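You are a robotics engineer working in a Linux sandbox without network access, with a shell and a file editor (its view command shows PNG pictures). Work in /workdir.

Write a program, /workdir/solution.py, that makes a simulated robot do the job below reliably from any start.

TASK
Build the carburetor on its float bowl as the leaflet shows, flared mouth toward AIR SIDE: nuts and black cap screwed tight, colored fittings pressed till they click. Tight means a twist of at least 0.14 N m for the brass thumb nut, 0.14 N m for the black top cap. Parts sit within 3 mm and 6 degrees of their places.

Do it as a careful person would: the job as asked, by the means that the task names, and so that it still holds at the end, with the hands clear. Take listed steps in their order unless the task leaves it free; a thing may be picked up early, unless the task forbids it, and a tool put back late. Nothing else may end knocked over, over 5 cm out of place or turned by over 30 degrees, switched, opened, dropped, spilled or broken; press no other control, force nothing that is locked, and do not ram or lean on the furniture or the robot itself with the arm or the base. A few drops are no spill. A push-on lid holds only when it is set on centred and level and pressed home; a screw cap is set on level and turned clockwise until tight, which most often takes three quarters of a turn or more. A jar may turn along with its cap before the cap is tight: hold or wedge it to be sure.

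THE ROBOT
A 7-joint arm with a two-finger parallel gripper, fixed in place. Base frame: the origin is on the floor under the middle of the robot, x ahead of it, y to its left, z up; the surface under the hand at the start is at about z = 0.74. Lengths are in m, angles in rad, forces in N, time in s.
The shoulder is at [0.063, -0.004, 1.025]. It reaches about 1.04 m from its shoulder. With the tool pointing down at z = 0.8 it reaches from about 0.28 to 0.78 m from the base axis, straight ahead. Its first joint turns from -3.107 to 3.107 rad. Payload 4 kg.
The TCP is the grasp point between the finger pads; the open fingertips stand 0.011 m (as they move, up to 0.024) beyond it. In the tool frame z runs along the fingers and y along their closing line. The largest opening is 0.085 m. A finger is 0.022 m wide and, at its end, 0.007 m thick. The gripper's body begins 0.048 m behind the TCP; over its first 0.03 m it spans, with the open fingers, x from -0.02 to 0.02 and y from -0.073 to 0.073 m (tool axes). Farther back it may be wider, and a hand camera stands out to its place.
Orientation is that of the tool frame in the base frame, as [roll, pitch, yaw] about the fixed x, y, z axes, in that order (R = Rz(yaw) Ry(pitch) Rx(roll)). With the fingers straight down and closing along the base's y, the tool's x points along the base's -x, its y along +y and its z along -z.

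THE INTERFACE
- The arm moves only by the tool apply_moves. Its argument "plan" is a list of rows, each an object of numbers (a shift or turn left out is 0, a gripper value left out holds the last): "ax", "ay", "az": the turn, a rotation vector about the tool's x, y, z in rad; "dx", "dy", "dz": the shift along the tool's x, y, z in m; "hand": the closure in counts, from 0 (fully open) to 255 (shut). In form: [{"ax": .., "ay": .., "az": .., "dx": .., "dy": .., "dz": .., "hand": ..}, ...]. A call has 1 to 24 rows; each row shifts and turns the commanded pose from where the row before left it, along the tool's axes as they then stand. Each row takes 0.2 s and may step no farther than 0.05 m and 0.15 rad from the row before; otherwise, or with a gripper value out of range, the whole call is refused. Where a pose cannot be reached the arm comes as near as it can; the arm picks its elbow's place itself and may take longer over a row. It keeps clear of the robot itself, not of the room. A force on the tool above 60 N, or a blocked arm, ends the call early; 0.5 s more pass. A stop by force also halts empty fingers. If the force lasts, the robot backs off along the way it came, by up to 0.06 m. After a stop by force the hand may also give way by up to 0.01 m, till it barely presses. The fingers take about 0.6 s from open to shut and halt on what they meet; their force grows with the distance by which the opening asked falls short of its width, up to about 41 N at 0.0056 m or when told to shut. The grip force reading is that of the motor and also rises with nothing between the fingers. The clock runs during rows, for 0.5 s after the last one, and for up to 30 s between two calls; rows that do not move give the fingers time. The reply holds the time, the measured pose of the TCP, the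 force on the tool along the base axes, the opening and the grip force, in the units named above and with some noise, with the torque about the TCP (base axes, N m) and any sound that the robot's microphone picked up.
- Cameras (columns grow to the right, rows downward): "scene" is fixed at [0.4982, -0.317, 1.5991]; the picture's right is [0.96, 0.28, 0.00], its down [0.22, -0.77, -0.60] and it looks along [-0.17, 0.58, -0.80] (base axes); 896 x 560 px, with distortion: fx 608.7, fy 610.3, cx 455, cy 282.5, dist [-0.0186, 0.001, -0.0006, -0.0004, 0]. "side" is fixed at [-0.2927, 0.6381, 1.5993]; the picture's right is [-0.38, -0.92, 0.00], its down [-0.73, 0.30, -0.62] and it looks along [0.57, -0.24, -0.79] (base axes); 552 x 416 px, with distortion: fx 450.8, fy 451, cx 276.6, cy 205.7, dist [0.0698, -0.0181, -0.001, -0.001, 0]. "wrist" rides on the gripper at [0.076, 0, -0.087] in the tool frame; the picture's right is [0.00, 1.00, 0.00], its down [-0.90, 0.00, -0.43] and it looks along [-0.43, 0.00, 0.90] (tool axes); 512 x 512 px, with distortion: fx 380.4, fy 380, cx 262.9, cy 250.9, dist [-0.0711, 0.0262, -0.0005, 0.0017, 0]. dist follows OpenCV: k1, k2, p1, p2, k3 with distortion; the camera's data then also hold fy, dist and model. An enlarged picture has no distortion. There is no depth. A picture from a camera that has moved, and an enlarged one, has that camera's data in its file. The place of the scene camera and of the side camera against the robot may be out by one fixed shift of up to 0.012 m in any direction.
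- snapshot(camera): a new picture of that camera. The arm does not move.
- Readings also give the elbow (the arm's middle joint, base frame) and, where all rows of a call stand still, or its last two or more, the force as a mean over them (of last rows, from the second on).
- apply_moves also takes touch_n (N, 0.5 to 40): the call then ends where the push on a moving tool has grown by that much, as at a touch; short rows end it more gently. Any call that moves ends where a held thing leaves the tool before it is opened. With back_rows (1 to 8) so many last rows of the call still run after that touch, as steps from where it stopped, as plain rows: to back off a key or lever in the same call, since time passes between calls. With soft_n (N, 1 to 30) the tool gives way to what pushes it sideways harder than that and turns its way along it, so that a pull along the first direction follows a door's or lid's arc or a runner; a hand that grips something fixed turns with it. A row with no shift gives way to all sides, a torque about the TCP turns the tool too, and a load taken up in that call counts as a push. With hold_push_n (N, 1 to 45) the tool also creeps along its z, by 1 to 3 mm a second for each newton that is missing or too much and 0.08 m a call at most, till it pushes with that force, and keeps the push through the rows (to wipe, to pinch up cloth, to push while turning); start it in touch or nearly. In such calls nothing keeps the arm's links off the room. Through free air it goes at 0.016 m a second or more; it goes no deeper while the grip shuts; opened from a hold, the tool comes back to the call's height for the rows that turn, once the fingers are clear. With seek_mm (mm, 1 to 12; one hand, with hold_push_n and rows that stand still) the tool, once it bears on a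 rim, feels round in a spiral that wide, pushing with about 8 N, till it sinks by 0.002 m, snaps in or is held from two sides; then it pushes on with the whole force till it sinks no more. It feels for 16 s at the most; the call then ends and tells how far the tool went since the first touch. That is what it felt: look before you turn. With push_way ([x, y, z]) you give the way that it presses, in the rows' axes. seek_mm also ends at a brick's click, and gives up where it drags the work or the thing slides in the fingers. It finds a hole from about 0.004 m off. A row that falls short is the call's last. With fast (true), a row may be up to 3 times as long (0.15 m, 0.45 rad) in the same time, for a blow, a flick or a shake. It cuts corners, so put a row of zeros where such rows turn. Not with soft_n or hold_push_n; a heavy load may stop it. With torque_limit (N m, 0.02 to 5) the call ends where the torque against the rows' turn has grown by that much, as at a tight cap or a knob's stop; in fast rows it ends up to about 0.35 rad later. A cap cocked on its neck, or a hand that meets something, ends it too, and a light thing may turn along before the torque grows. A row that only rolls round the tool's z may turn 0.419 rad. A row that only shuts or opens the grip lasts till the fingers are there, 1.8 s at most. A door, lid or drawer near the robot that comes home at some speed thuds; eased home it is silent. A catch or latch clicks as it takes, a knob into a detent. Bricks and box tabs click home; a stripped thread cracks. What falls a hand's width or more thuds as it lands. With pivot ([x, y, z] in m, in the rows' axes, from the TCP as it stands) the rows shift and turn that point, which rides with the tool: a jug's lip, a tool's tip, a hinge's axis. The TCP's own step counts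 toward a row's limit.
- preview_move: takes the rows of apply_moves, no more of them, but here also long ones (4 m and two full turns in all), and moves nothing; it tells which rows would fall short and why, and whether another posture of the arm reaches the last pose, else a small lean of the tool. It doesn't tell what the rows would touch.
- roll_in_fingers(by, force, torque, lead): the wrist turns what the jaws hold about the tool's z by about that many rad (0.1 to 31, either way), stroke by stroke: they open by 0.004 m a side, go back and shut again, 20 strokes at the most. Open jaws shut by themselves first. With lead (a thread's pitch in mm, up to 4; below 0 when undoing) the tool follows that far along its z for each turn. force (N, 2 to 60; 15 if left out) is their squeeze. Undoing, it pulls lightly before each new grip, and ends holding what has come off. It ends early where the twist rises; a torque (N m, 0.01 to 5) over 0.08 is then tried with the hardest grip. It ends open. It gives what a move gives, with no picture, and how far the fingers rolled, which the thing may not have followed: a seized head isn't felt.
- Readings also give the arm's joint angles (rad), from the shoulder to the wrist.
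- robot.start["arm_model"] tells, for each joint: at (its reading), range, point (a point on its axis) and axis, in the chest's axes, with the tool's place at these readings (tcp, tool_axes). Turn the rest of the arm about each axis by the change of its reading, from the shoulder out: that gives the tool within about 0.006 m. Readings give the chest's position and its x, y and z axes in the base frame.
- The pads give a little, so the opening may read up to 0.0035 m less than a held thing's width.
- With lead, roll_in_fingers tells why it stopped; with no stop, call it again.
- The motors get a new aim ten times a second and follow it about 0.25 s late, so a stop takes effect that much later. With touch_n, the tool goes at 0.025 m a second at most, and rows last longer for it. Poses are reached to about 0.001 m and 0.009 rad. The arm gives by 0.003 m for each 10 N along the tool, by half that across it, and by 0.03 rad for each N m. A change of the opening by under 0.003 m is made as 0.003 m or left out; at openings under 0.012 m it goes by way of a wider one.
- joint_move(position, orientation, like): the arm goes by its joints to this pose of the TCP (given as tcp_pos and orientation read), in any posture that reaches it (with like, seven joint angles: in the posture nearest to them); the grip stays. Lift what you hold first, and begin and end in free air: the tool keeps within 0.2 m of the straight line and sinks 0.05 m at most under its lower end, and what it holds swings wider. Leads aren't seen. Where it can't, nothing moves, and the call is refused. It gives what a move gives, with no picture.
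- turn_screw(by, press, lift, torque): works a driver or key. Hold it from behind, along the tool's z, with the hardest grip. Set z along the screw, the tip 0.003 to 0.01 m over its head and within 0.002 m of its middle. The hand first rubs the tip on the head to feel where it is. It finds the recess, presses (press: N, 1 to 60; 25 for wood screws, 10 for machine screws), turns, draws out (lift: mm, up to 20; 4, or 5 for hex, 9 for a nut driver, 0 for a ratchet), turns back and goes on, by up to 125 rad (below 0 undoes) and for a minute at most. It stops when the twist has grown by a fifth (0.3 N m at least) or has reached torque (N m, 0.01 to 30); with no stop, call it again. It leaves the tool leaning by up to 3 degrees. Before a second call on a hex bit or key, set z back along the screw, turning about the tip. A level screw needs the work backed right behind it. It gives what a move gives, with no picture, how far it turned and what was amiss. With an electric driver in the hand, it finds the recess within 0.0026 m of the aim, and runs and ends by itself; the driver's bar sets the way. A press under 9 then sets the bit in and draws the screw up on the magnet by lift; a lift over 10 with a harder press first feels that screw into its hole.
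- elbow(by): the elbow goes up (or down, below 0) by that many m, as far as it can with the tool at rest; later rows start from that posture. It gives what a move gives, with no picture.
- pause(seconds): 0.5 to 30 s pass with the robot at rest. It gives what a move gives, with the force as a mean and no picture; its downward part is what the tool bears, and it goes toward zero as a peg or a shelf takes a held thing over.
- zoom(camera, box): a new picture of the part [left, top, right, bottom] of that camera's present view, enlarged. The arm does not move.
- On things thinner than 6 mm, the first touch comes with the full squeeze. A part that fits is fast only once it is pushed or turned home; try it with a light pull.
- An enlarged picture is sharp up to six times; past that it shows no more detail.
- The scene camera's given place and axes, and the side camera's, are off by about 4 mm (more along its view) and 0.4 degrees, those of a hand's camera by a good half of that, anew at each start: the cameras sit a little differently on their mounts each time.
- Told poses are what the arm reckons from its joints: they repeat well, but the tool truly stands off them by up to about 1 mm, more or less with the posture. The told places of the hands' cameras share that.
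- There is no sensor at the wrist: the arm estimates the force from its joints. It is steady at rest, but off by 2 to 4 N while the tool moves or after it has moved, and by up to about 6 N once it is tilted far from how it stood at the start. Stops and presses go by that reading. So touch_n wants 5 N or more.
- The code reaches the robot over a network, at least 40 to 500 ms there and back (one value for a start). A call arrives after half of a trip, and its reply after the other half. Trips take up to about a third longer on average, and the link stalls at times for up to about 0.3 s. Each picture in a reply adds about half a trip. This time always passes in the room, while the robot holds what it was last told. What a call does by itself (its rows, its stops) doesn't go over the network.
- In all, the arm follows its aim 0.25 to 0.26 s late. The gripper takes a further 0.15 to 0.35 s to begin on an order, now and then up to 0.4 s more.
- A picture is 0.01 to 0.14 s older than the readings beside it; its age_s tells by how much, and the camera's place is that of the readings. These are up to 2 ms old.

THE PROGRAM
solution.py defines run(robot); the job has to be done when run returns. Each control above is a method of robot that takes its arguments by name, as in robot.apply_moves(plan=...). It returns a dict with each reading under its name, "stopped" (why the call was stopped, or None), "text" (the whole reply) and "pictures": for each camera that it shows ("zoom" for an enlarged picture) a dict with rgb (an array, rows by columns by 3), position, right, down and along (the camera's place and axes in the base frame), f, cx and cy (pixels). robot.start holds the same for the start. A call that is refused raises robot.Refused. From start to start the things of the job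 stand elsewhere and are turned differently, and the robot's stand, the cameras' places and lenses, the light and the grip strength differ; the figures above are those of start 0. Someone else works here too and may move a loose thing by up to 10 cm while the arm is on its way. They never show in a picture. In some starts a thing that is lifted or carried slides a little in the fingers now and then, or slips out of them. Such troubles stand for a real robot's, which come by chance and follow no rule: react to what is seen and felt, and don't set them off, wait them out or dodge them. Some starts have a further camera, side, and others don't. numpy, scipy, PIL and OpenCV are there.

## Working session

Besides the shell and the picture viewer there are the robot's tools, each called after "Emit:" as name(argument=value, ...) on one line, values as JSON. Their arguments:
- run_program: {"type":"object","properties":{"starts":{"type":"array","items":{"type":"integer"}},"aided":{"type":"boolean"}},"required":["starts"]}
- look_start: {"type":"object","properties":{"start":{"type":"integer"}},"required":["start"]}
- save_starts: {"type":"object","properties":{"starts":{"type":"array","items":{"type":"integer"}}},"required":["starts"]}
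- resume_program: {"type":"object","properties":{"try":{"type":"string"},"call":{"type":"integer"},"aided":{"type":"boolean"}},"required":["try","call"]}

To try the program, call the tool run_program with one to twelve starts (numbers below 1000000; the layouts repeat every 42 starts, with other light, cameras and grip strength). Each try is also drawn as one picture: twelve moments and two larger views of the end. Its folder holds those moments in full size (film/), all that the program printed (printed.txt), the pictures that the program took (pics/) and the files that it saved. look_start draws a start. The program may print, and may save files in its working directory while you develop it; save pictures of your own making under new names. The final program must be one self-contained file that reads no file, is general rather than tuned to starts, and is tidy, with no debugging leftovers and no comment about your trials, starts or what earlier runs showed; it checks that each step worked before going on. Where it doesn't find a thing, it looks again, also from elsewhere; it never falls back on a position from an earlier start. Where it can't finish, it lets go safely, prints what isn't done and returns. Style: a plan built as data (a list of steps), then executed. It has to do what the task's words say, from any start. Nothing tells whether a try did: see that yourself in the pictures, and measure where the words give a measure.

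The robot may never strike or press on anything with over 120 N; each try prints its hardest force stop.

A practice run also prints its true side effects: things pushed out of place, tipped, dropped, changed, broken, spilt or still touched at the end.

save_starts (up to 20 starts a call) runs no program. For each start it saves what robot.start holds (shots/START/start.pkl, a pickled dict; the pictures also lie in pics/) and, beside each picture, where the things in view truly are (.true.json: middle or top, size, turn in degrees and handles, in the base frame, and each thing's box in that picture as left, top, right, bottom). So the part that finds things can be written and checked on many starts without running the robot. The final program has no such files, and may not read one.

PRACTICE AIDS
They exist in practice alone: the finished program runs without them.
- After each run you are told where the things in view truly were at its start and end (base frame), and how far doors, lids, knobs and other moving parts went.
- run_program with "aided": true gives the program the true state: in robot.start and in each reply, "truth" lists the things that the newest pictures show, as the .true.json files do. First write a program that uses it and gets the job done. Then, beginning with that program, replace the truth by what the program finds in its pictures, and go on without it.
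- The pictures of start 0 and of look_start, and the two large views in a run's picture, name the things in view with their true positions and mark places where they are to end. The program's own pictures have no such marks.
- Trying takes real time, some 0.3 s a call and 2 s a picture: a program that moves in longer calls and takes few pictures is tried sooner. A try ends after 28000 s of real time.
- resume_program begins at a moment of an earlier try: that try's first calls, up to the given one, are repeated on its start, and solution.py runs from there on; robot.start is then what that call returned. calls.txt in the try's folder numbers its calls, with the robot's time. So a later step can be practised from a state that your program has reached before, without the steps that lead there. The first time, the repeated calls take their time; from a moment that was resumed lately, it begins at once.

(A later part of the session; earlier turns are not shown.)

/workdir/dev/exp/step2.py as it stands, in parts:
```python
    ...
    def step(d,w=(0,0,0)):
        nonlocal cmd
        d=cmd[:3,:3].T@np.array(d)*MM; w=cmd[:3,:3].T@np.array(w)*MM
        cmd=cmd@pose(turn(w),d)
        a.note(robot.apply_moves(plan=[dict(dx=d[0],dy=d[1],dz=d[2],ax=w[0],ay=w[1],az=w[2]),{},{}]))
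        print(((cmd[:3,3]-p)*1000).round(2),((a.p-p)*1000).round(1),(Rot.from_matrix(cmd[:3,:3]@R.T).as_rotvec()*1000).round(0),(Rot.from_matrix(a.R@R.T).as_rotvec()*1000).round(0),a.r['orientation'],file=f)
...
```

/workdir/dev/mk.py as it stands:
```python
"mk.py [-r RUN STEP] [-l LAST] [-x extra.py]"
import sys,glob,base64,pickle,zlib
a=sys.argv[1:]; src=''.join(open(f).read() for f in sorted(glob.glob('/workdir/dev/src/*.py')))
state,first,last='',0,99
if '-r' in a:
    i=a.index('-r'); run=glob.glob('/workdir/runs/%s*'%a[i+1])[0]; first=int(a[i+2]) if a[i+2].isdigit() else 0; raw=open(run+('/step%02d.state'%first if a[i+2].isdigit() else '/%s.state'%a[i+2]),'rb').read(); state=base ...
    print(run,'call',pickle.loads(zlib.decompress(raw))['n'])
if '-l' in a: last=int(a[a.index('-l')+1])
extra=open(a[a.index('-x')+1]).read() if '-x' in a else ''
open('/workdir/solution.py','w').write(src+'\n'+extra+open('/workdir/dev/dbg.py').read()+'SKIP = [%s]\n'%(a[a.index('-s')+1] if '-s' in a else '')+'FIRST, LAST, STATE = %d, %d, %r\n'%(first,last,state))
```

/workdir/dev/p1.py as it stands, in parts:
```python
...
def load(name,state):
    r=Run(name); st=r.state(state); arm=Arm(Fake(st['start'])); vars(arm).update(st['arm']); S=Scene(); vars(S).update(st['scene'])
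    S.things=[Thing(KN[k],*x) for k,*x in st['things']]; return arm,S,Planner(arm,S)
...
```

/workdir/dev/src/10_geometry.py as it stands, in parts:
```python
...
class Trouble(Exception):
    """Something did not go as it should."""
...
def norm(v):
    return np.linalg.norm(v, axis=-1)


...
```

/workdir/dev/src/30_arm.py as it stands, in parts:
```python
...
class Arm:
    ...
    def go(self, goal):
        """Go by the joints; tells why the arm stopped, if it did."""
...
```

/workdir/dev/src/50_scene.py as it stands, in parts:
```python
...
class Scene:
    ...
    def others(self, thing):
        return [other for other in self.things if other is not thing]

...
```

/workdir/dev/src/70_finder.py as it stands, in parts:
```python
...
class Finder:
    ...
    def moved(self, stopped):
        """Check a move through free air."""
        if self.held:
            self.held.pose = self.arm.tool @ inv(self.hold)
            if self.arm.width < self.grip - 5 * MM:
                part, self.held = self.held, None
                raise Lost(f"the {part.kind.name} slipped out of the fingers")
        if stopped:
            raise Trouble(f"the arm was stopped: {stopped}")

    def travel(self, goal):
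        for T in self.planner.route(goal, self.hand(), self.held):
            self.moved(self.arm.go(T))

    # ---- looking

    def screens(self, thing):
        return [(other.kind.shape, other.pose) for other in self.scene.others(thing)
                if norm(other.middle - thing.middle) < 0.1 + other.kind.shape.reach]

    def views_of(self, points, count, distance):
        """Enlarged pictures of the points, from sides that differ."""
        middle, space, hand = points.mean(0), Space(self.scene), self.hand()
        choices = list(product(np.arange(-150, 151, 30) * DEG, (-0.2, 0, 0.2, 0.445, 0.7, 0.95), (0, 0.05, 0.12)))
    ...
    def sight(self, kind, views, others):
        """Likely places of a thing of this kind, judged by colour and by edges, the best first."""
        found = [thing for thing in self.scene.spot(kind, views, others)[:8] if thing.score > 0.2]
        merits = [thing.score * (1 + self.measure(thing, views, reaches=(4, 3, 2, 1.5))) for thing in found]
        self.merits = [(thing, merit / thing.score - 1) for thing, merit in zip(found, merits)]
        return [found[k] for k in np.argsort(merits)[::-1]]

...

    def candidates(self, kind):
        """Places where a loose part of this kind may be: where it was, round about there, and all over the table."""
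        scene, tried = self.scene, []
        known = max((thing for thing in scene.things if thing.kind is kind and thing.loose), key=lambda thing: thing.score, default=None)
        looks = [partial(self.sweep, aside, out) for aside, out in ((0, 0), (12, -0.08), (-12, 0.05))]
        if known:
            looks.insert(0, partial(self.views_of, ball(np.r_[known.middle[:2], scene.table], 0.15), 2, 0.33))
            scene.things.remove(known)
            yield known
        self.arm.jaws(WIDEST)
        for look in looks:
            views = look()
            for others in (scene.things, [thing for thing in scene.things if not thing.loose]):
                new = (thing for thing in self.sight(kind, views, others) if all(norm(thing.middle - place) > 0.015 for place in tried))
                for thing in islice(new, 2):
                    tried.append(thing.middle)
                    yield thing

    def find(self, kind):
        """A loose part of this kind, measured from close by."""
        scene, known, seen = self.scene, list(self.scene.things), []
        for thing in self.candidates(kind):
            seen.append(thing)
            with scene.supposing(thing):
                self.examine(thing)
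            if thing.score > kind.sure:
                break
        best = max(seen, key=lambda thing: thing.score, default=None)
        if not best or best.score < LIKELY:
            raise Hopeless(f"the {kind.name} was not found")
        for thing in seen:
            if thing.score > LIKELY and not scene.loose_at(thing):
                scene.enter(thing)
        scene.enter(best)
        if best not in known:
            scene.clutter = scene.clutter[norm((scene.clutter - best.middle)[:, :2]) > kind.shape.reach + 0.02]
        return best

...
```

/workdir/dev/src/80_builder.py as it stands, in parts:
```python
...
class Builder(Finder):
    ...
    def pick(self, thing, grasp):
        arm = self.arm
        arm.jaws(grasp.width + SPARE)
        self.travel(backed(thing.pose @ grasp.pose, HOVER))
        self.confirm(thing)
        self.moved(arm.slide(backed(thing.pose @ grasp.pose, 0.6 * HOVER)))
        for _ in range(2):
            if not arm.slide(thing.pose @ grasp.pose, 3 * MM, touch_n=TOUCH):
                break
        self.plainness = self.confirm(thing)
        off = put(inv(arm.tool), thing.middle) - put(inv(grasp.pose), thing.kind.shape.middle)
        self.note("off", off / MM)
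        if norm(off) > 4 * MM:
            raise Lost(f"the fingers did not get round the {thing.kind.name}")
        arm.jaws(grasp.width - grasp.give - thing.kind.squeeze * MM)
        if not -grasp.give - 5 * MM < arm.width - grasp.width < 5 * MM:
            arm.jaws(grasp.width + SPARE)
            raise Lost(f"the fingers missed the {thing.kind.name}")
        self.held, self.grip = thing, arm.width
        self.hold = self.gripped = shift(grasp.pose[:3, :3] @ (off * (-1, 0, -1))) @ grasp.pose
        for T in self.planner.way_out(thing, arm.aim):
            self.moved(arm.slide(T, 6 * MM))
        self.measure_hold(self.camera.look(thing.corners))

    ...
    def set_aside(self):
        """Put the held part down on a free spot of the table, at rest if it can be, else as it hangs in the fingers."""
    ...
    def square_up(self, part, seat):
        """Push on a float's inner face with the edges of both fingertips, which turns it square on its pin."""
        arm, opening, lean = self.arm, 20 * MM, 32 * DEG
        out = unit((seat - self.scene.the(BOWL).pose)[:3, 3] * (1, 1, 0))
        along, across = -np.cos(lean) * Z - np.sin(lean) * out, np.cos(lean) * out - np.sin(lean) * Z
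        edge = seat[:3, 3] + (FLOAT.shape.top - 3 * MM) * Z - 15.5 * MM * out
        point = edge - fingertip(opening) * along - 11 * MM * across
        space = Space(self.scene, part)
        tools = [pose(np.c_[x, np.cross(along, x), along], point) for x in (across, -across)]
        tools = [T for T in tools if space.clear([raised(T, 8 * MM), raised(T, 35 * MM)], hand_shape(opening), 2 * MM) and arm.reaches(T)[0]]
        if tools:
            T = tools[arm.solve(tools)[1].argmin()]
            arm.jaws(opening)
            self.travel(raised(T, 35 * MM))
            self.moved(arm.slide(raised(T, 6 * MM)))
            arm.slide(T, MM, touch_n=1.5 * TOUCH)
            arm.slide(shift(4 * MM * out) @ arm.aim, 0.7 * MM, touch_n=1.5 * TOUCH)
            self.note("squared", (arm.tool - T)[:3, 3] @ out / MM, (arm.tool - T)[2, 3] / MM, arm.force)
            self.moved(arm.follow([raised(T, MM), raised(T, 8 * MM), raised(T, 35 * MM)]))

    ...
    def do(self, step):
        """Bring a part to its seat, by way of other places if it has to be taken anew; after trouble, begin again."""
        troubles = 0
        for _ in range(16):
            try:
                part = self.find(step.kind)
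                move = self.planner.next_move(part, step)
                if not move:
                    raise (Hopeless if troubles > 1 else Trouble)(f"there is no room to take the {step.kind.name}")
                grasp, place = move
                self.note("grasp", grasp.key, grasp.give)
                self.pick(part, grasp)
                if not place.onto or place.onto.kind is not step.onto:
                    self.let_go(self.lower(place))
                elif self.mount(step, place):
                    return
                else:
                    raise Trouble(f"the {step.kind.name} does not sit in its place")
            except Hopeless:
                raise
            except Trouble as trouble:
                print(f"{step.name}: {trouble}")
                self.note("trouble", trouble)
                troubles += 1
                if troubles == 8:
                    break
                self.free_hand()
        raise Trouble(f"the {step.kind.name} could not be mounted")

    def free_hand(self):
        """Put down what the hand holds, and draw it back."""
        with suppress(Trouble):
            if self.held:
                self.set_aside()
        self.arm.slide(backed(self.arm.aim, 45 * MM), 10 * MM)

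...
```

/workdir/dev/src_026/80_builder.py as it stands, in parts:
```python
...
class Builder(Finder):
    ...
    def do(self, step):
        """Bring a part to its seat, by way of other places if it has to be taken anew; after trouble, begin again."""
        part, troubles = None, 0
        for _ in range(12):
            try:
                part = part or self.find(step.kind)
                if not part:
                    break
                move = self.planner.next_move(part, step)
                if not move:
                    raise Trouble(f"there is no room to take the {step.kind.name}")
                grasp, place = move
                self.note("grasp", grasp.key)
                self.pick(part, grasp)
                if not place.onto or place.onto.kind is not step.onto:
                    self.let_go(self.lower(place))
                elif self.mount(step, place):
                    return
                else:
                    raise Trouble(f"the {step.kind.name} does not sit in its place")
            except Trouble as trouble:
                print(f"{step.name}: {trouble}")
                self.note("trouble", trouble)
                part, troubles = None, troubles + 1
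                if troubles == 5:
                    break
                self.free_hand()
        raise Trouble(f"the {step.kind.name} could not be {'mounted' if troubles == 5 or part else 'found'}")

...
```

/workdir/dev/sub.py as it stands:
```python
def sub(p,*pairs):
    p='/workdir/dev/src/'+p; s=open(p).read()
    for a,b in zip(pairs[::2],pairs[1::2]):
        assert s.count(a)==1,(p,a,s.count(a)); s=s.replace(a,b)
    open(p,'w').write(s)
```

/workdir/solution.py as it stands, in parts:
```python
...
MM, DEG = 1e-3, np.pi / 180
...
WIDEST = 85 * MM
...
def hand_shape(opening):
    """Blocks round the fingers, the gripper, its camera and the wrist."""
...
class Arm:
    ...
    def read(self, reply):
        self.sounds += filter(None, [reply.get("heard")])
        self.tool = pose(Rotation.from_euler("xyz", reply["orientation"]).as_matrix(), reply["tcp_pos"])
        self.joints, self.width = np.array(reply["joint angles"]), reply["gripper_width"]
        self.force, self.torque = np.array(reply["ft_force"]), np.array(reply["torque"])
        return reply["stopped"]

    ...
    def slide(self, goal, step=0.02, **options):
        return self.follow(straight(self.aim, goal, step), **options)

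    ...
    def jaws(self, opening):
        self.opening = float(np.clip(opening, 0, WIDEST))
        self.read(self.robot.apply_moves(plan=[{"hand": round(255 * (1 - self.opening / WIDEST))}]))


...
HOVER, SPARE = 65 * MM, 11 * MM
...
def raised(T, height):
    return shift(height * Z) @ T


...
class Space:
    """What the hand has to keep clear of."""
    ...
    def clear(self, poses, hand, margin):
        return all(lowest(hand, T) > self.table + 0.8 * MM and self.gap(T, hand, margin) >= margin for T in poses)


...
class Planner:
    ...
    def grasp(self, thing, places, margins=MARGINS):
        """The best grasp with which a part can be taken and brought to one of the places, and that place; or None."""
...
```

```bash
cd /workdir/dev; python3 - <<'EOF'
import pickle,glob,numpy as np
d={}
for f in sorted(glob.glob('rec_*.pkl')):
    for k,c in pickle.load(open(f,'rb')):
        t=max([(s*(1+m),m) for s,m,w in c if w==k],default=(0,0)); b=max([(s*(1+m),m,w) for s,m,w in c if w!=k],default=(0,0,''))
        d.setdefault(k,[]).append((t[0]-b[0],t,b,f[4:-4]))
for k,v in d.items():
    v.sort(key=lambda e:e[0]); print(k,len(v),'true met min %.2f'%min(e[1][1] for e in v),' | '.join('%s %.2f vs %.2f(%.2f)%s'%(n[-7:],t[0],b[0],b[1],b[2]) for _,t,b,n in v[:2]))
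EOF
cd /workdir; for s in 61 64 63 46 55 56 23 24 25; do echo -n "$s: "; sed -n '/^== 13/,$p' runs/031_start$s/log.txt | awk '/^# grasp/{printf "G%s%s ",$3,$4} /^# over/{printf "%s ", substr($3,1,4)} /^# check/{printf "chk%s ",$3}'; echo; done; grep -c REFUSED runs/031_*/log.txt | tr '\n' ' '; grep -h "^# trouble" runs/031_*/log.txt | cut -c1-80 | sort | uniq -c
```

```text
gasket 27 true met min 0.59 start28 1.02 vs 0.32(0.30)- | start26 1.13 vs 0.35(0.37)-
body 27 true met min 0.60 start29 1.32 vs 0.74(0.10)- | start28 1.36 vs 0.75(0.11)-
float 54 true met min 0.64 start10 1.40 vs 0.98(0.46)topcap | start29 1.41 vs 0.95(0.35)topcap
vent 27 true met min 0.59 start21 1.37 vs 1.10(0.64)nut | start28 1.41 vs 1.09(0.52)nut
nut 54 true met min 0.55 start64 1.56 vs 0.88(0.41)- | start14 1.42 vs 0.73(0.45)-
topcap 27 true met min 0.54 start21 1.36 vs 0.59(0.22)- | start26 1.28 vs 0.47(0.35)-
boot 27 true met min 0.59 start27 1.18 vs 0.54(0.28)- | start23 1.57 vs 0.33(0.31)-
choke 27 true met min 0.50 start11 1.08 vs 0.00(0.00) | start29 1.20 vs 0.00(0.00)
inlet 27 true met min 0.60 start21 1.16 vs 0.89(0.37)- | start11 1.29 vs 0.90(0.57)-
needle 27 true met min 0.67 start14 1.12 vs 0.92(0.77)- | _start7 1.19 vs 0.85(0.78)-
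spring 27 true met min 0.55 start63 0.98 vs 0.92(0.37)- | start21 1.28 vs 1.04(0.51)-
slide 27 true met min 0.49 start21 1.51 vs 1.11(0.49)- | start64 1.32 vs 0.90(0.41)-
61: G(16,-90, 0.28 G(16,-60, 5.02 chk0.87 
64: G(16,90, 0.36 G(16,-60, 9.32 3.18 chk0.86 
63: G(16,-60, 7.12 0.93 chk0.87 
46: 
55: G(16,90, 0.28 G(16,-60, 4.31 chk0.87 
56: G(16,-90, 0.72 G(16,-60, 4.48 chk0.86 
23: G(16,-60, 5.05 chk0.85 
24: G(16,-60, 5.06 chk0.86 
25: G(16,90, 0.22 G(16,-60, 4.72 chk0.87 
runs/031_start23/log.txt:16 runs/031_start24/log.txt:2 runs/031_start25/log.txt:2 runs/031_start28/log.txt:6 runs/031_start29/log.txt:1 runs/031_start46/log.txt:6 runs/031_start55/log.txt:2 runs/031_start56/log.txt:6 runs/031_start60/log.txt:1 runs/031_start61/log.txt:1 runs/031_start63/log.txt:2 runs/031_start64/log.txt:0       1 # trouble the arm was stopped: stopped in row 3: the force on the tool passed it
      1 # trouble the arm was stopped: stopped in row 4: the force on the tool passed it
      1 # trouble the float is no longer at its place
      1 # trouble the thumb nut slipped out of the fingers
```

```bash
cd /workdir; python3 - <<'EOF'
import sys; sys.path.insert(0,'dev')
from sub import sub
sub('70_finder.py','''        self.merits = [(thing, merit / thing.score - 1) for thing, merit in zip(found, merits)]
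''','','''                part, self.held = self.held, None
''','''                part, self.held = self.held, None
                part.score = 0
''','''            self.moved(self.arm.go(T))

''','''            self.moved(self.arm.go(T))
            if norm(self.arm.force) > 20:
                raise Trouble("the hand met something on its way")

''','''    def candidates(self, kind):
        """Places where a loose part of this kind may be: where it was, round about there, and all over the table."""
        scene, tried = self.scene, []
        known = max((thing for thing in scene.things if thing.kind is kind and thing.loose), key=lambda thing: thing.score, default=None)
''','''    def candidates(self, kind, known):
        """Places where a loose part of this kind may be: where it was, round about there, and all over the table."""
        scene, tried = self.scene, []
''','''            scene.things.remove(known)
            yield known
''','''            scene.things = scene.others(known)
            if known.score:
                yield known
''','''    def find(self, kind):
        """A loose part of this kind, measured from close by."""
        scene, known, seen = self.scene, list(self.scene.things), []
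        for thing in self.candidates(kind):
''','''    def find(self, kind, known):
        """A loose part of this kind, measured from close by; at best the known one."""
        scene, seen = self.scene, []
        known = known or max((thing for thing in scene.things if thing.kind is kind and thing.loose), key=lambda thing: thing.score, default=None)
        for thing in self.candidates(kind, known):
''','''        if best not in known:''','''        if best is not known:''')
sub('80_builder.py','''        troubles = 0
''','''        part, troubles = None, 0
''','''self.find(step.kind)''','''self.find(step.kind, part)''')
EOF
sed -n '/def candidates/,/return best/p' dev/src/70_finder.py; sed -n '/^== 4/,/^== 5/p' runs/031_start28/log.txt | grep -B12 -A1 "slipped" | cut -c1-120
```

```text
    def candidates(self, kind, known):
        """Places where a loose part of this kind may be: where it was, round about there, and all over the table."""
        scene, tried = self.scene, []
        looks = [partial(self.sweep, aside, out) for aside, out in ((0, 0), (12, -0.08), (-12, 0.05))]
        if known:
            looks.insert(0, partial(self.views_of, ball(np.r_[known.middle[:2], scene.table], 0.15), 2, 0.33))
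            scene.things = scene.others(known)
            if known.score:
                yield known
        self.arm.jaws(WIDEST)
        for look in looks:
            views = look()
            for others in (scene.things, [thing for thing in scene.things if not thing.loose]):
                new = (thing for thing in self.sight(kind, views, others) if all(norm(thing.middle - place) > 0.015 for place in tried))
                for thing in islice(new, 2):
                    tried.append(thing.middle)
                    yield thing

    def find(self, kind, known):
        """A loose part of this kind, measured from close by; at best the known one."""
        scene, seen = self.scene, []
        known = known or max((thing for thing in scene.things if thing.kind is kind and thing.loose), key=lambda thing: thing.score, default=None)
        for thing in self.candidates(kind, known):
            seen.append(thing)
            with scene.supposing(thing):
                self.examine(thing)
            if thing.score > kind.sure:
                break
        best = max(seen, key=lambda thing: thing.score, default=None)
        if not best or best.score < LIKELY:
            raise Hopeless(f"the {kind.name} was not found")
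        for thing in seen:
            if thing.score > LIKELY and not scene.loose_at(thing):
                scene.enter(thing)
        scene.enter(best)
        if best is not known:
            scene.clutter = scene.clutter[norm((scene.clutter - best.middle)[:, :2]) > kind.shape.reach + 0.02]
        return best
# off [0.2 0.2 0.3]
  296 apply {'n': 1, 'hand': 213} z=27.9 F=[ 1.3 -0.7  0.6] tz=0.320 w=21.8 g=42  
  297 apply {'n': 2} z=39.2 F=[ 0.3 -0.1 -1.3] tz=0.350 w=21.8 g=42  
  298 apply {'n': 6} z=68.5 F=[ 0.4 -0.8 -1.6] tz=0.250 w=21.8 g=42  
# hold 1.00 [-0.4  0.3 -0.6  0.1 -0.1  0.1]
#   err [1.4 1.8 0.1] tilt 90/90 
  300 joint {} z=137.8 F=[ 1.3 -1.  -0.6] tz=0.220 w=21.8 g=42  
  301 joint {} z=128.3 F=[ 4.4 -2.5 -3.2] tz=0.410 w=21.8 g=42  
  302 joint {} z=50.3 F=[-0.4 -3.9 24.5] tz=0.140 w=21.8 g=42  
# hold 0.99 [-0.2  0.3  0.1  0.1 -0.9  0.1]
#   err [-1.6  1.4 28.3] tilt 1/0 !!
  304 apply {'n': 5} z=21.9 F=[ 2.7 -2.   0. ] tz=0.320 w=14.1 g=0 stopped in row 5: the held thing left the tool 
# trouble the thumb nut slipped out of the fingers
  305 apply {'n': 5} z=43.9 F=[ 4.  -1.7 -1.6] tz=0.390 w=14.1 g=0  
```

```bash
cd /workdir; python3 - <<'EOF'
import sys; sys.path.insert(0,'dev')
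from sub import sub
sub('70_finder.py','''    # ---- looking
''','''    def spread(self, opening):
        """Set the empty fingers, higher up if there is no room for that here."""
        space = Space(self.scene)
        for _ in range(4):
            if not space.clear([self.arm.aim], hand_shape(opening), 5 * MM):
                self.moved(self.arm.slide(raised(self.arm.aim, 0.03)))
        self.arm.jaws(opening)

    # ---- looking
''','''        self.arm.jaws(WIDEST)
''','''        self.spread(WIDEST)
''')
sub('80_builder.py','''        arm.jaws(grasp.width + SPARE)
        self.travel(backed''','''        self.spread(grasp.width + SPARE)
        self.travel(backed''','''            arm.jaws(opening)
''','''            self.spread(opening)
''','''                if troubles == 8:
                    break
                self.free_hand()
''','''                self.free_hand()
                if troubles == 8 or self.held:
                    break
''','''        with suppress(Trouble):
            if self.held:
                self.set_aside()
''','''        for _ in range(3):
            with suppress(Trouble):
                if self.held:
                    self.set_aside()
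''')
EOF
python3 dev/mk.py; python3 -c "import ast;ast.parse(open('solution.py').read())"
```

```text
(no output)
```

Emit:
run_program(starts=[60,46,28,29,65,42,43,44,45,47,48,50], aided=true)

```text
start 60: the program ran to its end; ended at 1797 s after 958 calls; force stops 0; side effects: none; picture: runs/032_start60/film.png
truly, at the start (base frame, m): black float middle [0.263, 0.332, 0.752], turned -126.0 degrees; black float middle [0.186, 0.735, 0.752], turned -30.0 degrees; green bowl gasket middle [0.141, 0.537, 0.755], turned -45.0 degrees; carburetor body middle [0.378, 0.546, 0.779], turned -135.0 degrees; throttle slide middle [0.563, 0.073, 0.769], turned -51.0 degrees; brass jet needle middle [0.623, 0.298, 0.778], turned -45.0 degrees; slide spring middle [0.655, 0.173, 0.752], turned 153.0 degrees; brass thumb nut middle [0.286, 0.573, 0.751], turned -76.0 degrees; brass thumb nut middle [0.073, 0.475, 0.751], turned -48.0 degrees; black top cap middle [0.354, 0.343, 0.758], turned 72.0 degrees; red cable boot middle [0.43, 0.206, 0.748], turned -124.0 degrees; blue choke plunger middle [0.501, 0.269, 0.748], turned -87.0 degrees; yellow vent cap middle [0.707, 0.212, 0.773], turned -45.0 degrees; white fuel inlet middle [0.75, 0.17, 0.779], turned -45.0 degrees
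truly, at the end (base frame, m): black float middle [0.518, 0.402, 0.776], turned 135.0 degrees; black float middle [0.494, 0.425, 0.776], turned -44.0 degrees; green bowl gasket middle [0.505, 0.413, 0.793], turned 135.0 degrees; carburetor body middle [0.504, 0.412, 0.834], turned -45.0 degrees; throttle slide middle [0.505, 0.413, 0.836], turned -16.0 degrees; brass jet needle middle [0.505, 0.413, 0.838], turned -110.0 degrees; slide spring middle [0.506, 0.413, 0.872], turned -175.0 degrees; brass thumb nut middle [0.46, 0.459, 0.815], turned -73.0 degrees; brass thumb nut middle [0.551, 0.368, 0.815], turned -90.0 degrees; black top cap middle [0.506, 0.413, 0.882], turned -142.0 degrees; red cable boot middle [0.506, 0.413, 0.903], turned -71.0 degrees; blue choke plunger middle [0.531, 0.439, 0.859], turned -84.0 degrees; yellow vent cap middle [0.479, 0.387, 0.859], turned -45.0 degrees; white fuel inlet middle [0.512, 0.38, 0.848], turned 15.0 degrees
Done: first float on its pin
Done: second float on its pin
Done: gasket over the studs
Done: body over the studs
Done: first thumb nut
Done: second thumb nut
Done: white inlet in the side boss
Done: blue choke in the rear boss
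Done: yellow vent in the front boss
Done: slide in the tower
Done: needle in the slide
Done: spring in the slide
Done: black cap on the tower
Done: red boot on the cap

start 46: the program ran to its end; ended at 1982 s after 1051 calls; force stops 0; side effects: none; picture: runs/032_start46/film.png
truly, at the start (base frame, m): black float middle [0.41, 0.265, 0.752], turned 121.0 degrees; black float middle [0.084, 0.661, 0.752], turned 119.0 degrees; green bowl gasket middle [0.106, 0.502, 0.755], turned -45.0 degrees; carburetor body middle [0.29, 0.398, 0.779], turned 114.0 degrees; throttle slide middle [0.477, 0.24, 0.769], turned 73.0 degrees; brass jet needle middle [0.588, 0.262, 0.778], turned -45.0 degrees; slide spring middle [0.326, 0.228, 0.752], turned 92.0 degrees; brass thumb nut middle [0.287, 0.65, 0.751], turned 24.0 degrees; brass thumb nut middle [0.471, 0.494, 0.751], turned -60.0 degrees; black top cap middle [0.769, 0.182, 0.758], turned -29.0 degrees; red cable boot middle [0.585, 0.301, 0.748], turned -70.0 degrees; blue choke plunger middle [0.623, 0.066, 0.748], turned -101.0 degrees; yellow vent cap middle [0.672, 0.177, 0.773], turned -45.0 degrees; white fuel inlet middle [0.714, 0.134, 0.779], turned -45.0 degrees
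truly, at the end (base frame, m): black float middle [0.482, 0.366, 0.776], turned 135.0 degrees; black float middle [0.458, 0.39, 0.776], turned 135.0 degrees; green bowl gasket middle [0.47, 0.379, 0.793], turned 135.0 degrees; carburetor body middle [0.469, 0.377, 0.834], turned -45.0 degrees; throttle slide middle [0.471, 0.378, 0.836], turned 85.0 degrees; brass jet needle middle [0.47, 0.379, 0.838], turned 35.0 degrees; slide spring middle [0.471, 0.378, 0.872], turned 93.0 degrees; brass thumb nut middle [0.515, 0.333, 0.815], turned -85.0 degrees; brass thumb nut middle [0.425, 0.424, 0.815], turned -70.0 degrees; black top cap middle [0.471, 0.378, 0.882], turned 154.0 degrees; red cable boot middle [0.471, 0.378, 0.903], turned 114.0 degrees; blue choke plunger middle [0.496, 0.404, 0.859], turned -95.0 degrees; yellow vent cap middle [0.444, 0.352, 0.859], turned -31.0 degrees; white fuel inlet middle [0.476, 0.344, 0.848], turned 60.0 degrees
Done: first float on its pin
Done: second float on its pin
Done: gasket over the studs
Done: body over the studs
Done: first thumb nut
Done: second thumb nut
Done: white inlet in the side boss
blue choke in the rear boss: the blue choke plunger is no longer at its place
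Done: blue choke in the rear boss
Done: yellow vent in the front boss
Done: slide in the tower
Done: needle in the slide
Done: spring in the slide
Done: black cap on the tower
Done: red boot on the cap

start 28: the program ran to its end; ended at 1950 s after 989 calls; force stops 0; side effects: none; picture: runs/032_start28/film.png
truly, at the start (base frame, m): black float middle [0.387, 0.191, 0.752], turned -40.0 degrees; black float middle [0.228, 0.335, 0.752], turned -161.0 degrees; green bowl gasket middle [0.141, 0.537, 0.755], turned -45.0 degrees; carburetor body middle [0.32, 0.459, 0.779], turned -88.0 degrees; throttle slide middle [0.566, 0.09, 0.769], turned 43.0 degrees; brass jet needle middle [0.623, 0.298, 0.778], turned -45.0 degrees; slide spring middle [0.485, 0.246, 0.752], turned -175.0 degrees; brass thumb nut middle [0.317, 0.291, 0.751], turned 127.0 degrees; brass thumb nut middle [0.445, 0.587, 0.751], turned 95.0 degrees; black top cap middle [0.605, 0.179, 0.758], turned 115.0 degrees; red cable boot middle [0.634, 0.36, 0.748], turned 169.0 degrees; blue choke plunger middle [0.541, 0.297, 0.748], turned -177.0 degrees; yellow vent cap middle [0.707, 0.212, 0.773], turned -45.0 degrees; white fuel inlet middle [0.75, 0.17, 0.779], turned -45.0 degrees
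truly, at the end (base frame, m): black float middle [0.494, 0.426, 0.776], turned -44.0 degrees; black float middle [0.517, 0.402, 0.776], turned 138.0 degrees; green bowl gasket middle [0.506, 0.414, 0.793], turned 135.0 degrees; carburetor body middle [0.504, 0.412, 0.834], turned -45.0 degrees; throttle slide middle [0.506, 0.413, 0.836], turned 74.0 degrees; brass jet needle middle [0.507, 0.413, 0.838], turned 35.0 degrees; slide spring middle [0.507, 0.413, 0.872], turned -161.0 degrees; brass thumb nut middle [0.551, 0.368, 0.815], turned -89.0 degrees; brass thumb nut middle [0.46, 0.459, 0.815], turned -98.0 degrees; black top cap middle [0.505, 0.413, 0.882], turned -92.0 degrees; red cable boot middle [0.505, 0.413, 0.903], turned -43.0 degrees; blue choke plunger middle [0.531, 0.439, 0.859], turned -24.0 degrees; yellow vent cap middle [0.479, 0.387, 0.859], turned -31.0 degrees; white fuel inlet middle [0.511, 0.38, 0.848], turned 29.0 degrees
Done: first float on its pin
Done: second float on its pin
Done: gasket over the studs
Done: body over the studs
Done: first thumb nut
Done: second thumb nut
Done: white inlet in the side boss
Done: blue choke in the rear boss
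Done: yellow vent in the front boss
Done: slide in the tower
Done: needle in the slide
Done: spring in the slide
Done: black cap on the tower
Done: red boot on the cap

start 29: the program ran to its end; ended at 2084 s after 1008 calls; force stops 0; side effects: none; picture: runs/032_start29/film.png
truly, at the start (base frame, m): black float middle [0.504, 0.509, 0.752], turned -70.0 degrees; black float middle [0.687, 0.514, 0.752], turned -130.0 degrees; green bowl gasket middle [0.48, 0.38, 0.755], turned -90.0 degrees; carburetor body middle [0.486, 0.16, 0.779], turned -168.0 degrees; throttle slide middle [0.439, -0.355, 0.769], turned 57.0 degrees; brass jet needle middle [0.651, -0.13, 0.778], turned -90.0 degrees; slide spring middle [0.528, 0.028, 0.752], turned 95.0 degrees; brass thumb nut middle [0.721, 0.183, 0.751], turned -149.0 degrees; brass thumb nut middle [0.642, 0.339, 0.751], turned 98.0 degrees; black top cap middle [0.469, -0.188, 0.758], turned -24.0 degrees; red cable boot middle [0.602, -0.093, 0.748], turned 28.0 degrees; blue choke plunger middle [0.548, -0.266, 0.748], turned -130.0 degrees; yellow vent cap middle [0.65, -0.25, 0.773], turned -90.0 degrees; white fuel inlet middle [0.65, -0.31, 0.779], turned -90.0 degrees
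truly, at the end (base frame, m): black float middle [0.65, 0.052, 0.776], turned -91.0 degrees; black float middle [0.65, 0.018, 0.776], turned -90.0 degrees; green bowl gasket middle [0.65, 0.035, 0.793], turned -90.0 degrees; carburetor body middle [0.648, 0.035, 0.834], turned -90.0 degrees; throttle slide middle [0.65, 0.035, 0.836], turned 101.0 degrees; slide spring middle [0.65, 0.035, 0.872], turned 64.0 degrees; brass thumb nut middle [0.65, 0.099, 0.815], turned -103.0 degrees; brass thumb nut middle [0.65, -0.029, 0.815], turned -129.0 degrees; black top cap middle [0.65, 0.035, 0.882], turned 160.0 degrees; red cable boot middle [0.65, 0.035, 0.903], turned -113.0 degrees; blue choke plunger middle [0.686, 0.035, 0.859], turned -157.0 degrees; yellow vent cap middle [0.612, 0.035, 0.859], turned -76.0 degrees; white fuel inlet middle [0.63, 0.007, 0.848], turned -16.0 degrees
Done: first float on its pin
Done: second float on its pin
Done: gasket over the studs
Done: body over the studs
Done: first thumb nut
Done: second thumb nut
Done: white inlet in the side boss
Done: blue choke in the rear boss
Done: yellow vent in the front boss
Done: slide in the tower
Done: needle in the slide
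Done: spring in the slide
Done: black cap on the tower
Done: red boot on the cap

start 65: the program ran to its end; ended at 1986 s after 959 calls; force stops 0; side effects: none; picture: runs/032_start65/film.png
truly, at the start (base frame, m): black float middle [0.224, 0.589, 0.752], turned -139.0 degrees; black float middle [0.474, 0.567, 0.752], turned -10.0 degrees; green bowl gasket middle [0.106, 0.573, 0.755], turned -45.0 degrees; carburetor body middle [0.284, 0.448, 0.779], turned 99.0 degrees; throttle slide middle [0.371, 0.237, 0.769], turned 59.0 degrees; brass jet needle middle [0.588, 0.333, 0.778], turned -45.0 degrees; slide spring middle [0.301, 0.277, 0.752], turned 11.0 degrees; brass thumb nut middle [0.298, 0.705, 0.751], turned 20.0 degrees; brass thumb nut middle [0.204, 0.705, 0.751], turned 62.0 degrees; black top cap middle [0.493, 0.296, 0.758], turned 111.0 degrees; red cable boot middle [0.216, 0.305, 0.748], turned 22.0 degrees; blue choke plunger middle [0.464, 0.181, 0.748], turned -174.0 degrees; yellow vent cap middle [0.672, 0.248, 0.773], turned -45.0 degrees; white fuel inlet middle [0.714, 0.205, 0.779], turned -45.0 degrees
truly, at the end (base frame, m): black float middle [0.482, 0.437, 0.776], turned 135.0 degrees; black float middle [0.459, 0.461, 0.776], turned -45.0 degrees; green bowl gasket middle [0.471, 0.449, 0.793], turned -45.0 degrees; carburetor body middle [0.469, 0.448, 0.834], turned -45.0 degrees; throttle slide middle [0.471, 0.448, 0.836], turned 75.0 degrees; brass jet needle middle [0.47, 0.448, 0.838], turned -46.0 degrees; slide spring middle [0.471, 0.449, 0.872], turned 12.0 degrees; brass thumb nut middle [0.515, 0.404, 0.815], turned -96.0 degrees; brass thumb nut middle [0.425, 0.494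, 0.815], turned -75.0 degrees; black top cap middle [0.471, 0.449, 0.882], turned -124.0 degrees; red cable boot middle [0.471, 0.449, 0.903], turned 151.0 degrees; blue choke plunger middle [0.496, 0.475, 0.859], turned -3.0 degrees; yellow vent cap middle [0.444, 0.422, 0.859], turned 15.0 degrees; white fuel inlet middle [0.476, 0.415, 0.848], turned 44.0 degrees
Done: first float on its pin
Done: second float on its pin
Done: gasket over the studs
Done: body over the studs
Done: first thumb nut
Done: second thumb nut
Done: white inlet in the side boss
Done: blue choke in the rear boss
Done: yellow vent in the front boss
Done: slide in the tower
Done: needle in the slide
spring in the slide: the slide spring is no longer at its place
Done: spring in the slide
Done: black cap on the tower
Done: red boot on the cap

start 42: the program ran to its end; ended at 2057 s after 1151 calls; force stops 0; side effects: none; picture: runs/032_start42/film.png
truly, at the start (base frame, m): black float middle [0.199, 0.536, 0.752], turned -26.0 degrees; black float middle [0.05, 0.708, 0.752], turned -46.0 degrees; green bowl gasket middle [0.071, 0.537, 0.755], turned -45.0 degrees; carburetor body middle [0.216, 0.371, 0.779], turned -81.0 degrees; throttle slide middle [0.566, 0.161, 0.769], turned 58.0 degrees; brass jet needle middle [0.553, 0.298, 0.778], turned -45.0 degrees; slide spring middle [0.381, 0.256, 0.752], turned 115.0 degrees; brass thumb nut middle [0.269, 0.567, 0.751], turned 107.0 degrees; brass thumb nut middle [0.181, 0.668, 0.751], turned -107.0 degrees; black top cap middle [0.617, 0.038, 0.758], turned -176.0 degrees; red cable boot middle [0.482, 0.135, 0.748], turned -155.0 degrees; blue choke plunger middle [0.341, 0.217, 0.748], turned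 -100.0 degrees; yellow vent cap middle [0.636, 0.212, 0.773], turned -45.0 degrees; white fuel inlet middle [0.679, 0.17, 0.779], turned -45.0 degrees
truly, at the end (base frame, m): black float middle [0.424, 0.425, 0.776], turned -44.0 degrees; black float middle [0.446, 0.402, 0.776], turned -45.0 degrees; green bowl gasket middle [0.434, 0.414, 0.793], turned -45.0 degrees; carburetor body middle [0.433, 0.412, 0.834], turned -45.0 degrees; throttle slide middle [0.435, 0.413, 0.836], turned 87.0 degrees; brass jet needle middle [0.434, 0.413, 0.838], turned -18.0 degrees; slide spring middle [0.435, 0.414, 0.872], turned 115.0 degrees; brass thumb nut middle [0.48, 0.368, 0.815], turned -77.0 degrees; brass thumb nut middle [0.39, 0.459, 0.815], turned -89.0 degrees; black top cap middle [0.435, 0.414, 0.882], turned 21.0 degrees; red cable boot middle [0.435, 0.414, 0.903], turned -10.0 degrees; blue choke plunger middle [0.46, 0.439, 0.859], turned -69.0 degrees; yellow vent cap middle [0.408, 0.387, 0.859], turned 1.0 degrees; white fuel inlet middle [0.441, 0.38, 0.848], turned 29.0 degrees
Done: first float on its pin
Done: second float on its pin
Done: gasket over the studs
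Done: body over the studs
Done: first thumb nut
Done: second thumb nut
Done: white inlet in the side boss
Done: blue choke in the rear boss
Done: yellow vent in the front boss
Done: slide in the tower
Done: needle in the slide
Done: spring in the slide
Done: black cap on the tower
red boot on the cap: the red cable boot is no longer at its place
Done: red boot on the cap

start 43: the program ran to its end; ended at 1877 s after 1035 calls; force stops 0; side effects: none; picture: runs/032_start43/film.png
truly, at the start (base frame, m): black float middle [0.403, 0.534, 0.752], turned 122.0 degrees; black float middle [0.379, 0.111, 0.752], turned -113.0 degrees; green bowl gasket middle [0.144, 0.462, 0.755], turned -43.0 degrees; carburetor body middle [0.285, 0.379, 0.779], turned 57.0 degrees; throttle slide middle [0.495, 0.029, 0.769], turned 47.0 degrees; brass jet needle middle [0.623, 0.227, 0.778], turned -45.0 degrees; slide spring middle [0.415, 0.354, 0.752], turned -129.0 degrees; brass thumb nut middle [0.258, 0.241, 0.751], turned -161.0 degrees; brass thumb nut middle [0.352, 0.484, 0.751], turned -21.0 degrees; black top cap middle [0.395, 0.246, 0.758], turned -68.0 degrees; red cable boot middle [0.468, 0.114, 0.748], turned -150.0 degrees; blue choke plunger middle [0.633, 0.34, 0.748], turned 76.0 degrees; yellow vent cap middle [0.707, 0.142, 0.773], turned -45.0 degrees; white fuel inlet middle [0.75, 0.099, 0.779], turned -45.0 degrees
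truly, at the end (base frame, m): black float middle [0.494, 0.354, 0.776], turned 136.0 degrees; black float middle [0.516, 0.332, 0.776], turned -42.0 degrees; green bowl gasket middle [0.506, 0.343, 0.793], turned 135.0 degrees; carburetor body middle [0.504, 0.341, 0.834], turned -45.0 degrees; throttle slide middle [0.505, 0.343, 0.836], turned 93.0 degrees; brass jet needle middle [0.505, 0.343, 0.838], turned 24.0 degrees; slide spring middle [0.505, 0.343, 0.872], turned -122.0 degrees; brass thumb nut middle [0.551, 0.298, 0.815], turned -49.0 degrees; brass thumb nut middle [0.46, 0.388, 0.815], turned -79.0 degrees; black top cap middle [0.505, 0.343, 0.882], turned 105.0 degrees; red cable boot middle [0.505, 0.343, 0.903], turned -69.0 degrees; blue choke plunger middle [0.531, 0.368, 0.859], turned -36.0 degrees; yellow vent cap middle [0.478, 0.316, 0.859], turned 0.0 degrees; white fuel inlet middle [0.511, 0.309, 0.848], turned 42.0 degrees
Done: first float on its pin
Done: second float on its pin
Done: gasket over the studs
Done: body over the studs
Done: first thumb nut
second thumb nut: the thumb nut is no longer at its place
Done: second thumb nut
Done: white inlet in the side boss
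Done: blue choke in the rear boss
Done: yellow vent in the front boss
Done: slide in the tower
Done: needle in the slide
Done: spring in the slide
Done: black cap on the tower
Done: red boot on the cap

start 44: the program ran to its end; ended at 2069 s after 1119 calls; force stops 0; side effects: none; picture: runs/032_start44/film.png
truly, at the start (base frame, m): black float middle [0.255, 0.58, 0.752], turned -64.0 degrees; black float middle [-0.049, 0.537, 0.752], turned 90.0 degrees; green bowl gasket middle [0.034, 0.576, 0.755], turned -40.0 degrees; carburetor body middle [0.343, 0.276, 0.779], turned -169.0 degrees; throttle slide middle [0.637, 0.314, 0.769], turned -27.0 degrees; brass jet needle middle [0.517, 0.333, 0.778], turned -45.0 degrees; slide spring middle [0.765, 0.163, 0.752], turned -107.0 degrees; brass thumb nut middle [0.316, 0.434, 0.751], turned 79.0 degrees; brass thumb nut middle [0.329, 0.566, 0.751], turned -121.0 degrees; black top cap middle [0.499, 0.127, 0.758], turned -31.0 degrees; red cable boot middle [0.478, 0.576, 0.748], turned -150.0 degrees; blue choke plunger middle [0.484, 0.247, 0.748], turned -11.0 degrees; yellow vent cap middle [0.601, 0.248, 0.773], turned -45.0 degrees; white fuel inlet middle [0.643, 0.205, 0.779], turned -45.0 degrees
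truly, at the end (base frame, m): black float middle [0.388, 0.461, 0.776], turned -45.0 degrees; black float middle [0.411, 0.437, 0.776], turned -45.0 degrees; green bowl gasket middle [0.399, 0.449, 0.793], turned -45.0 degrees; carburetor body middle [0.398, 0.448, 0.834], turned -45.0 degrees; throttle slide middle [0.399, 0.449, 0.836], turned 66.0 degrees; brass jet needle middle [0.4, 0.45, 0.838], turned 51.0 degrees; slide spring middle [0.4, 0.449, 0.872], turned -65.0 degrees; brass thumb nut middle [0.354, 0.494, 0.815], turned -63.0 degrees; brass thumb nut middle [0.445, 0.404, 0.815], turned -74.0 degrees; black top cap middle [0.399, 0.449, 0.882], turned 114.0 degrees; red cable boot middle [0.399, 0.449, 0.903], turned -49.0 degrees; blue choke plunger middle [0.424, 0.475, 0.859], turned -130.0 degrees; yellow vent cap middle [0.372, 0.422, 0.859], turned 30.0 degrees; white fuel inlet middle [0.404, 0.415, 0.848], turned 29.0 degrees
Done: first float on its pin
Done: second float on its pin
Done: gasket over the studs
Done: body over the studs
Done: first thumb nut
Done: second thumb nut
Done: white inlet in the side boss
Done: blue choke in the rear boss
Done: yellow vent in the front boss
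Done: slide in the tower
Done: needle in the slide
Done: spring in the slide
Done: black cap on the tower
Done: red boot on the cap

start 45: the program ran to its end; ended at 2015 s after 1058 calls; force stops 0; side effects: none; picture: runs/032_start45/film.png
truly, at the start (base frame, m): black float middle [0.511, 0.31, 0.752], turned 14.0 degrees; black float middle [0.283, 0.446, 0.752], turned -1.0 degrees; green bowl gasket middle [0.141, 0.608, 0.755], turned -45.0 degrees; carburetor body middle [0.413, 0.589, 0.779], turned 90.0 degrees; throttle slide middle [0.505, 0.162, 0.769], turned 14.0 degrees; brass jet needle middle [0.623, 0.368, 0.778], turned -45.0 degrees; slide spring middle [0.535, 0.228, 0.752], turned 21.0 degrees; brass thumb nut middle [0.353, 0.47, 0.751], turned -141.0 degrees; brass thumb nut middle [0.261, 0.69, 0.751], turned 52.0 degrees; black top cap middle [0.412, 0.316, 0.758], turned -10.0 degrees; red cable boot middle [0.466, 0.276, 0.748], turned -69.0 degrees; blue choke plunger middle [0.815, 0.203, 0.748], turned -155.0 degrees; yellow vent cap middle [0.707, 0.283, 0.773], turned -45.0 degrees; white fuel inlet middle [0.749, 0.241, 0.779], turned -45.0 degrees
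truly, at the end (base frame, m): black float middle [0.493, 0.496, 0.776], turned -45.0 degrees; black float middle [0.517, 0.472, 0.776], turned -45.0 degrees; green bowl gasket middle [0.506, 0.484, 0.793], turned -45.0 degrees; carburetor body middle [0.504, 0.484, 0.834], turned -45.0 degrees; throttle slide middle [0.505, 0.485, 0.836], turned 36.0 degrees; brass jet needle middle [0.505, 0.485, 0.838], turned -51.0 degrees; slide spring middle [0.505, 0.485, 0.872], turned 35.0 degrees; brass thumb nut middle [0.46, 0.53, 0.815], turned 85.0 degrees; brass thumb nut middle [0.551, 0.439, 0.815], turned -75.0 degrees; black top cap middle [0.505, 0.485, 0.882], turned 143.0 degrees; red cable boot middle [0.505, 0.485, 0.903], turned -58.0 degrees; blue choke plunger middle [0.531, 0.51, 0.859], turned -77.0 degrees; yellow vent cap middle [0.478, 0.458, 0.859], turned -15.0 degrees; white fuel inlet middle [0.511, 0.451, 0.848], turned 30.0 degrees
Done: first float on its pin
Done: second float on its pin
Done: gasket over the studs
Done: body over the studs
Done: first thumb nut
Done: second thumb nut
Done: white inlet in the side boss
Done: blue choke in the rear boss
Done: yellow vent in the front boss
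Done: slide in the tower
Done: needle in the slide
Done: spring in the slide
Done: black cap on the tower
Done: red boot on the cap

start 47: the program ran to its end; ended at 1861 s after 1046 calls; force stops 0; side effects: none; picture: runs/032_start47/film.png
truly, at the start (base frame, m): black float middle [0.46, -0.085, 0.752], turned -82.0 degrees; black float middle [0.334, -0.007, 0.752], turned -139.0 degrees; green bowl gasket middle [0.38, 0.33, 0.755], turned -90.0 degrees; carburetor body middle [0.483, 0.119, 0.779], turned -169.0 degrees; throttle slide middle [0.362, -0.225, 0.769], turned 15.0 degrees; brass jet needle middle [0.551, -0.18, 0.778], turned -90.0 degrees; slide spring middle [0.44, -0.392, 0.752], turned -54.0 degrees; brass thumb nut middle [0.441, -0.007, 0.751], turned 156.0 degrees; brass thumb nut middle [0.345, 0.154, 0.751], turned -126.0 degrees; black top cap middle [0.526, -0.477, 0.758], turned 64.0 degrees; red cable boot middle [0.486, -0.139, 0.748], turned 55.0 degrees; blue choke plunger middle [0.623, -0.162, 0.748], turned 175.0 degrees; yellow vent cap middle [0.55, -0.3, 0.773], turned -90.0 degrees; white fuel inlet middle [0.55, -0.36, 0.779], turned -90.0 degrees
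truly, at the end (base frame, m): black float middle [0.55, -0.03, 0.776], turned -89.0 degrees; black float middle [0.55, 0.002, 0.776], turned -90.0 degrees; green bowl gasket middle [0.55, -0.015, 0.793], turned 90.0 degrees; carburetor body middle [0.548, -0.016, 0.834], turned -90.0 degrees; throttle slide middle [0.55, -0.015, 0.836], turned 46.0 degrees; brass jet needle middle [0.551, -0.016, 0.838], turned -9.0 degrees; slide spring middle [0.55, -0.016, 0.872], turned -10.0 degrees; brass thumb nut middle [0.55, -0.079, 0.815], turned -153.0 degrees; brass thumb nut middle [0.55, 0.049, 0.815], turned -121.0 degrees; black top cap middle [0.55, -0.016, 0.881], turned -166.0 degrees; red cable boot middle [0.55, -0.016, 0.903], turned -123.0 degrees; blue choke plunger middle [0.586, -0.016, 0.859], turned -113.0 degrees; yellow vent cap middle [0.512, -0.016, 0.859], turned -14.0 degrees; white fuel inlet middle [0.53, -0.044, 0.848], turned 14.0 degrees
Done: first float on its pin
Done: second float on its pin
Done: gasket over the studs
Done: body over the studs
Done: first thumb nut
Done: second thumb nut
Done: white inlet in the side boss
Done: blue choke in the rear boss
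Done: yellow vent in the front boss
Done: slide in the tower
Done: needle in the slide
Done: spring in the slide
Done: black cap on the tower
Done: red boot on the cap

start 48: the program ran to its end; ended at 1889 s after 899 calls; force stops 0; side effects: none; picture: runs/032_start48/film.png
truly, at the start (base frame, m): black float middle [0.482, 0.316, 0.752], turned 70.0 degrees; black float middle [0.311, 0.411, 0.752], turned -81.0 degrees; green bowl gasket middle [0.176, 0.505, 0.755], turned -46.0 degrees; carburetor body middle [0.351, 0.564, 0.779], turned 174.0 degrees; throttle slide middle [0.558, -0.004, 0.769], turned 153.0 degrees; brass jet needle middle [0.659, 0.262, 0.778], turned -45.0 degrees; slide spring middle [0.59, 0.139, 0.752], turned 57.0 degrees; brass thumb nut middle [0.241, 0.378, 0.751], turned 48.0 degrees; brass thumb nut middle [0.234, 0.697, 0.751], turned 82.0 degrees; black top cap middle [0.653, 0.368, 0.758], turned -171.0 degrees; red cable boot middle [0.448, 0.158, 0.748], turned 103.0 degrees; blue choke plunger middle [0.405, 0.324, 0.748], turned -134.0 degrees; yellow vent cap middle [0.742, 0.177, 0.773], turned -45.0 degrees; white fuel inlet middle [0.785, 0.134, 0.779], turned -45.0 degrees
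truly, at the end (base frame, m): black float middle [0.53, 0.39, 0.776], turned 134.0 degrees; black float middle [0.552, 0.367, 0.776], turned -44.0 degrees; green bowl gasket middle [0.541, 0.379, 0.793], turned 135.0 degrees; carburetor body middle [0.539, 0.377, 0.834], turned -45.0 degrees; throttle slide middle [0.54, 0.378, 0.836], turned -179.0 degrees; brass jet needle middle [0.54, 0.378, 0.838], turned -33.0 degrees; slide spring middle [0.541, 0.379, 0.872], turned 82.0 degrees; brass thumb nut middle [0.586, 0.333, 0.815], turned -75.0 degrees; brass thumb nut middle [0.496, 0.424, 0.815], turned -67.0 degrees; black top cap middle [0.541, 0.378, 0.882], turned -28.0 degrees; red cable boot middle [0.541, 0.378, 0.903], turned -67.0 degrees; blue choke plunger middle [0.566, 0.404, 0.859], turned -70.0 degrees; yellow vent cap middle [0.514, 0.352, 0.859], turned -15.0 degrees; white fuel inlet middle [0.546, 0.345, 0.848], turned 31.0 degrees
Done: first float on its pin
Done: second float on its pin
Done: gasket over the studs
body over the studs: the carburetor body is no longer at its place
Done: body over the studs
Done: first thumb nut
Done: second thumb nut
Done: white inlet in the side boss
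Done: blue choke in the rear boss
Done: yellow vent in the front boss
Done: slide in the tower
Done: needle in the slide
Done: spring in the slide
Done: black cap on the tower
Done: red boot on the cap

start 50: the program ran to its end; ended at 2065 s after 959 calls; force stops 0; side effects: none; picture: runs/032_start50/film.png
truly, at the start (base frame, m): black float middle [0.001, 0.57, 0.752], turned 73.0 degrees; black float middle [0.268, 0.372, 0.752], turned 125.0 degrees; green bowl gasket middle [0.106, 0.573, 0.755], turned -45.0 degrees; carburetor body middle [0.366, 0.58, 0.779], turned -43.0 degrees; throttle slide middle [0.448, 0.347, 0.769], turned -137.0 degrees; brass jet needle middle [0.588, 0.333, 0.778], turned -45.0 degrees; slide spring middle [0.491, 0.095, 0.752], turned 33.0 degrees; brass thumb nut middle [0.266, 0.455, 0.751], turned 127.0 degrees; brass thumb nut middle [-0.028, 0.625, 0.751], turned -39.0 degrees; black top cap middle [0.515, 0.155, 0.758], turned -58.0 degrees; red cable boot middle [0.528, 0.302, 0.748], turned 165.0 degrees; blue choke plunger middle [0.381, 0.207, 0.748], turned 143.0 degrees; yellow vent cap middle [0.672, 0.248, 0.773], turned -45.0 degrees; white fuel inlet middle [0.714, 0.205, 0.779], turned -45.0 degrees
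truly, at the end (base frame, m): black float middle [0.482, 0.438, 0.776], turned -45.0 degrees; black float middle [0.458, 0.46, 0.776], turned 136.0 degrees; green bowl gasket middle [0.47, 0.449, 0.793], turned -45.0 degrees; carburetor body middle [0.469, 0.448, 0.834], turned -45.0 degrees; throttle slide middle [0.471, 0.45, 0.836], turned -140.0 degrees; brass jet needle middle [0.471, 0.449, 0.838], turned -37.0 degrees; slide spring middle [0.47, 0.45, 0.872], turned 62.0 degrees; brass thumb nut middle [0.515, 0.404, 0.815], turned -75.0 degrees; brass thumb nut middle [0.425, 0.494, 0.815], turned 106.0 degrees; black top cap middle [0.47, 0.449, 0.882], turned 125.0 degrees; red cable boot middle [0.47, 0.449, 0.903], turned -61.0 degrees; blue choke plunger middle [0.496, 0.475, 0.859], turned 6.0 degrees; yellow vent cap middle [0.443, 0.422, 0.859], turned -30.0 degrees; white fuel inlet middle [0.476, 0.415, 0.848], turned 30.0 degrees
Done: first float on its pin
Done: second float on its pin
Done: gasket over the studs
Done: body over the studs
Done: first thumb nut
Done: second thumb nut
Done: white inlet in the side boss
Done: blue choke in the rear boss
Done: yellow vent in the front boss
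Done: slide in the tower
Done: needle in the slide
Done: spring in the slide
Done: black cap on the tower
Done: red boot on the cap
```

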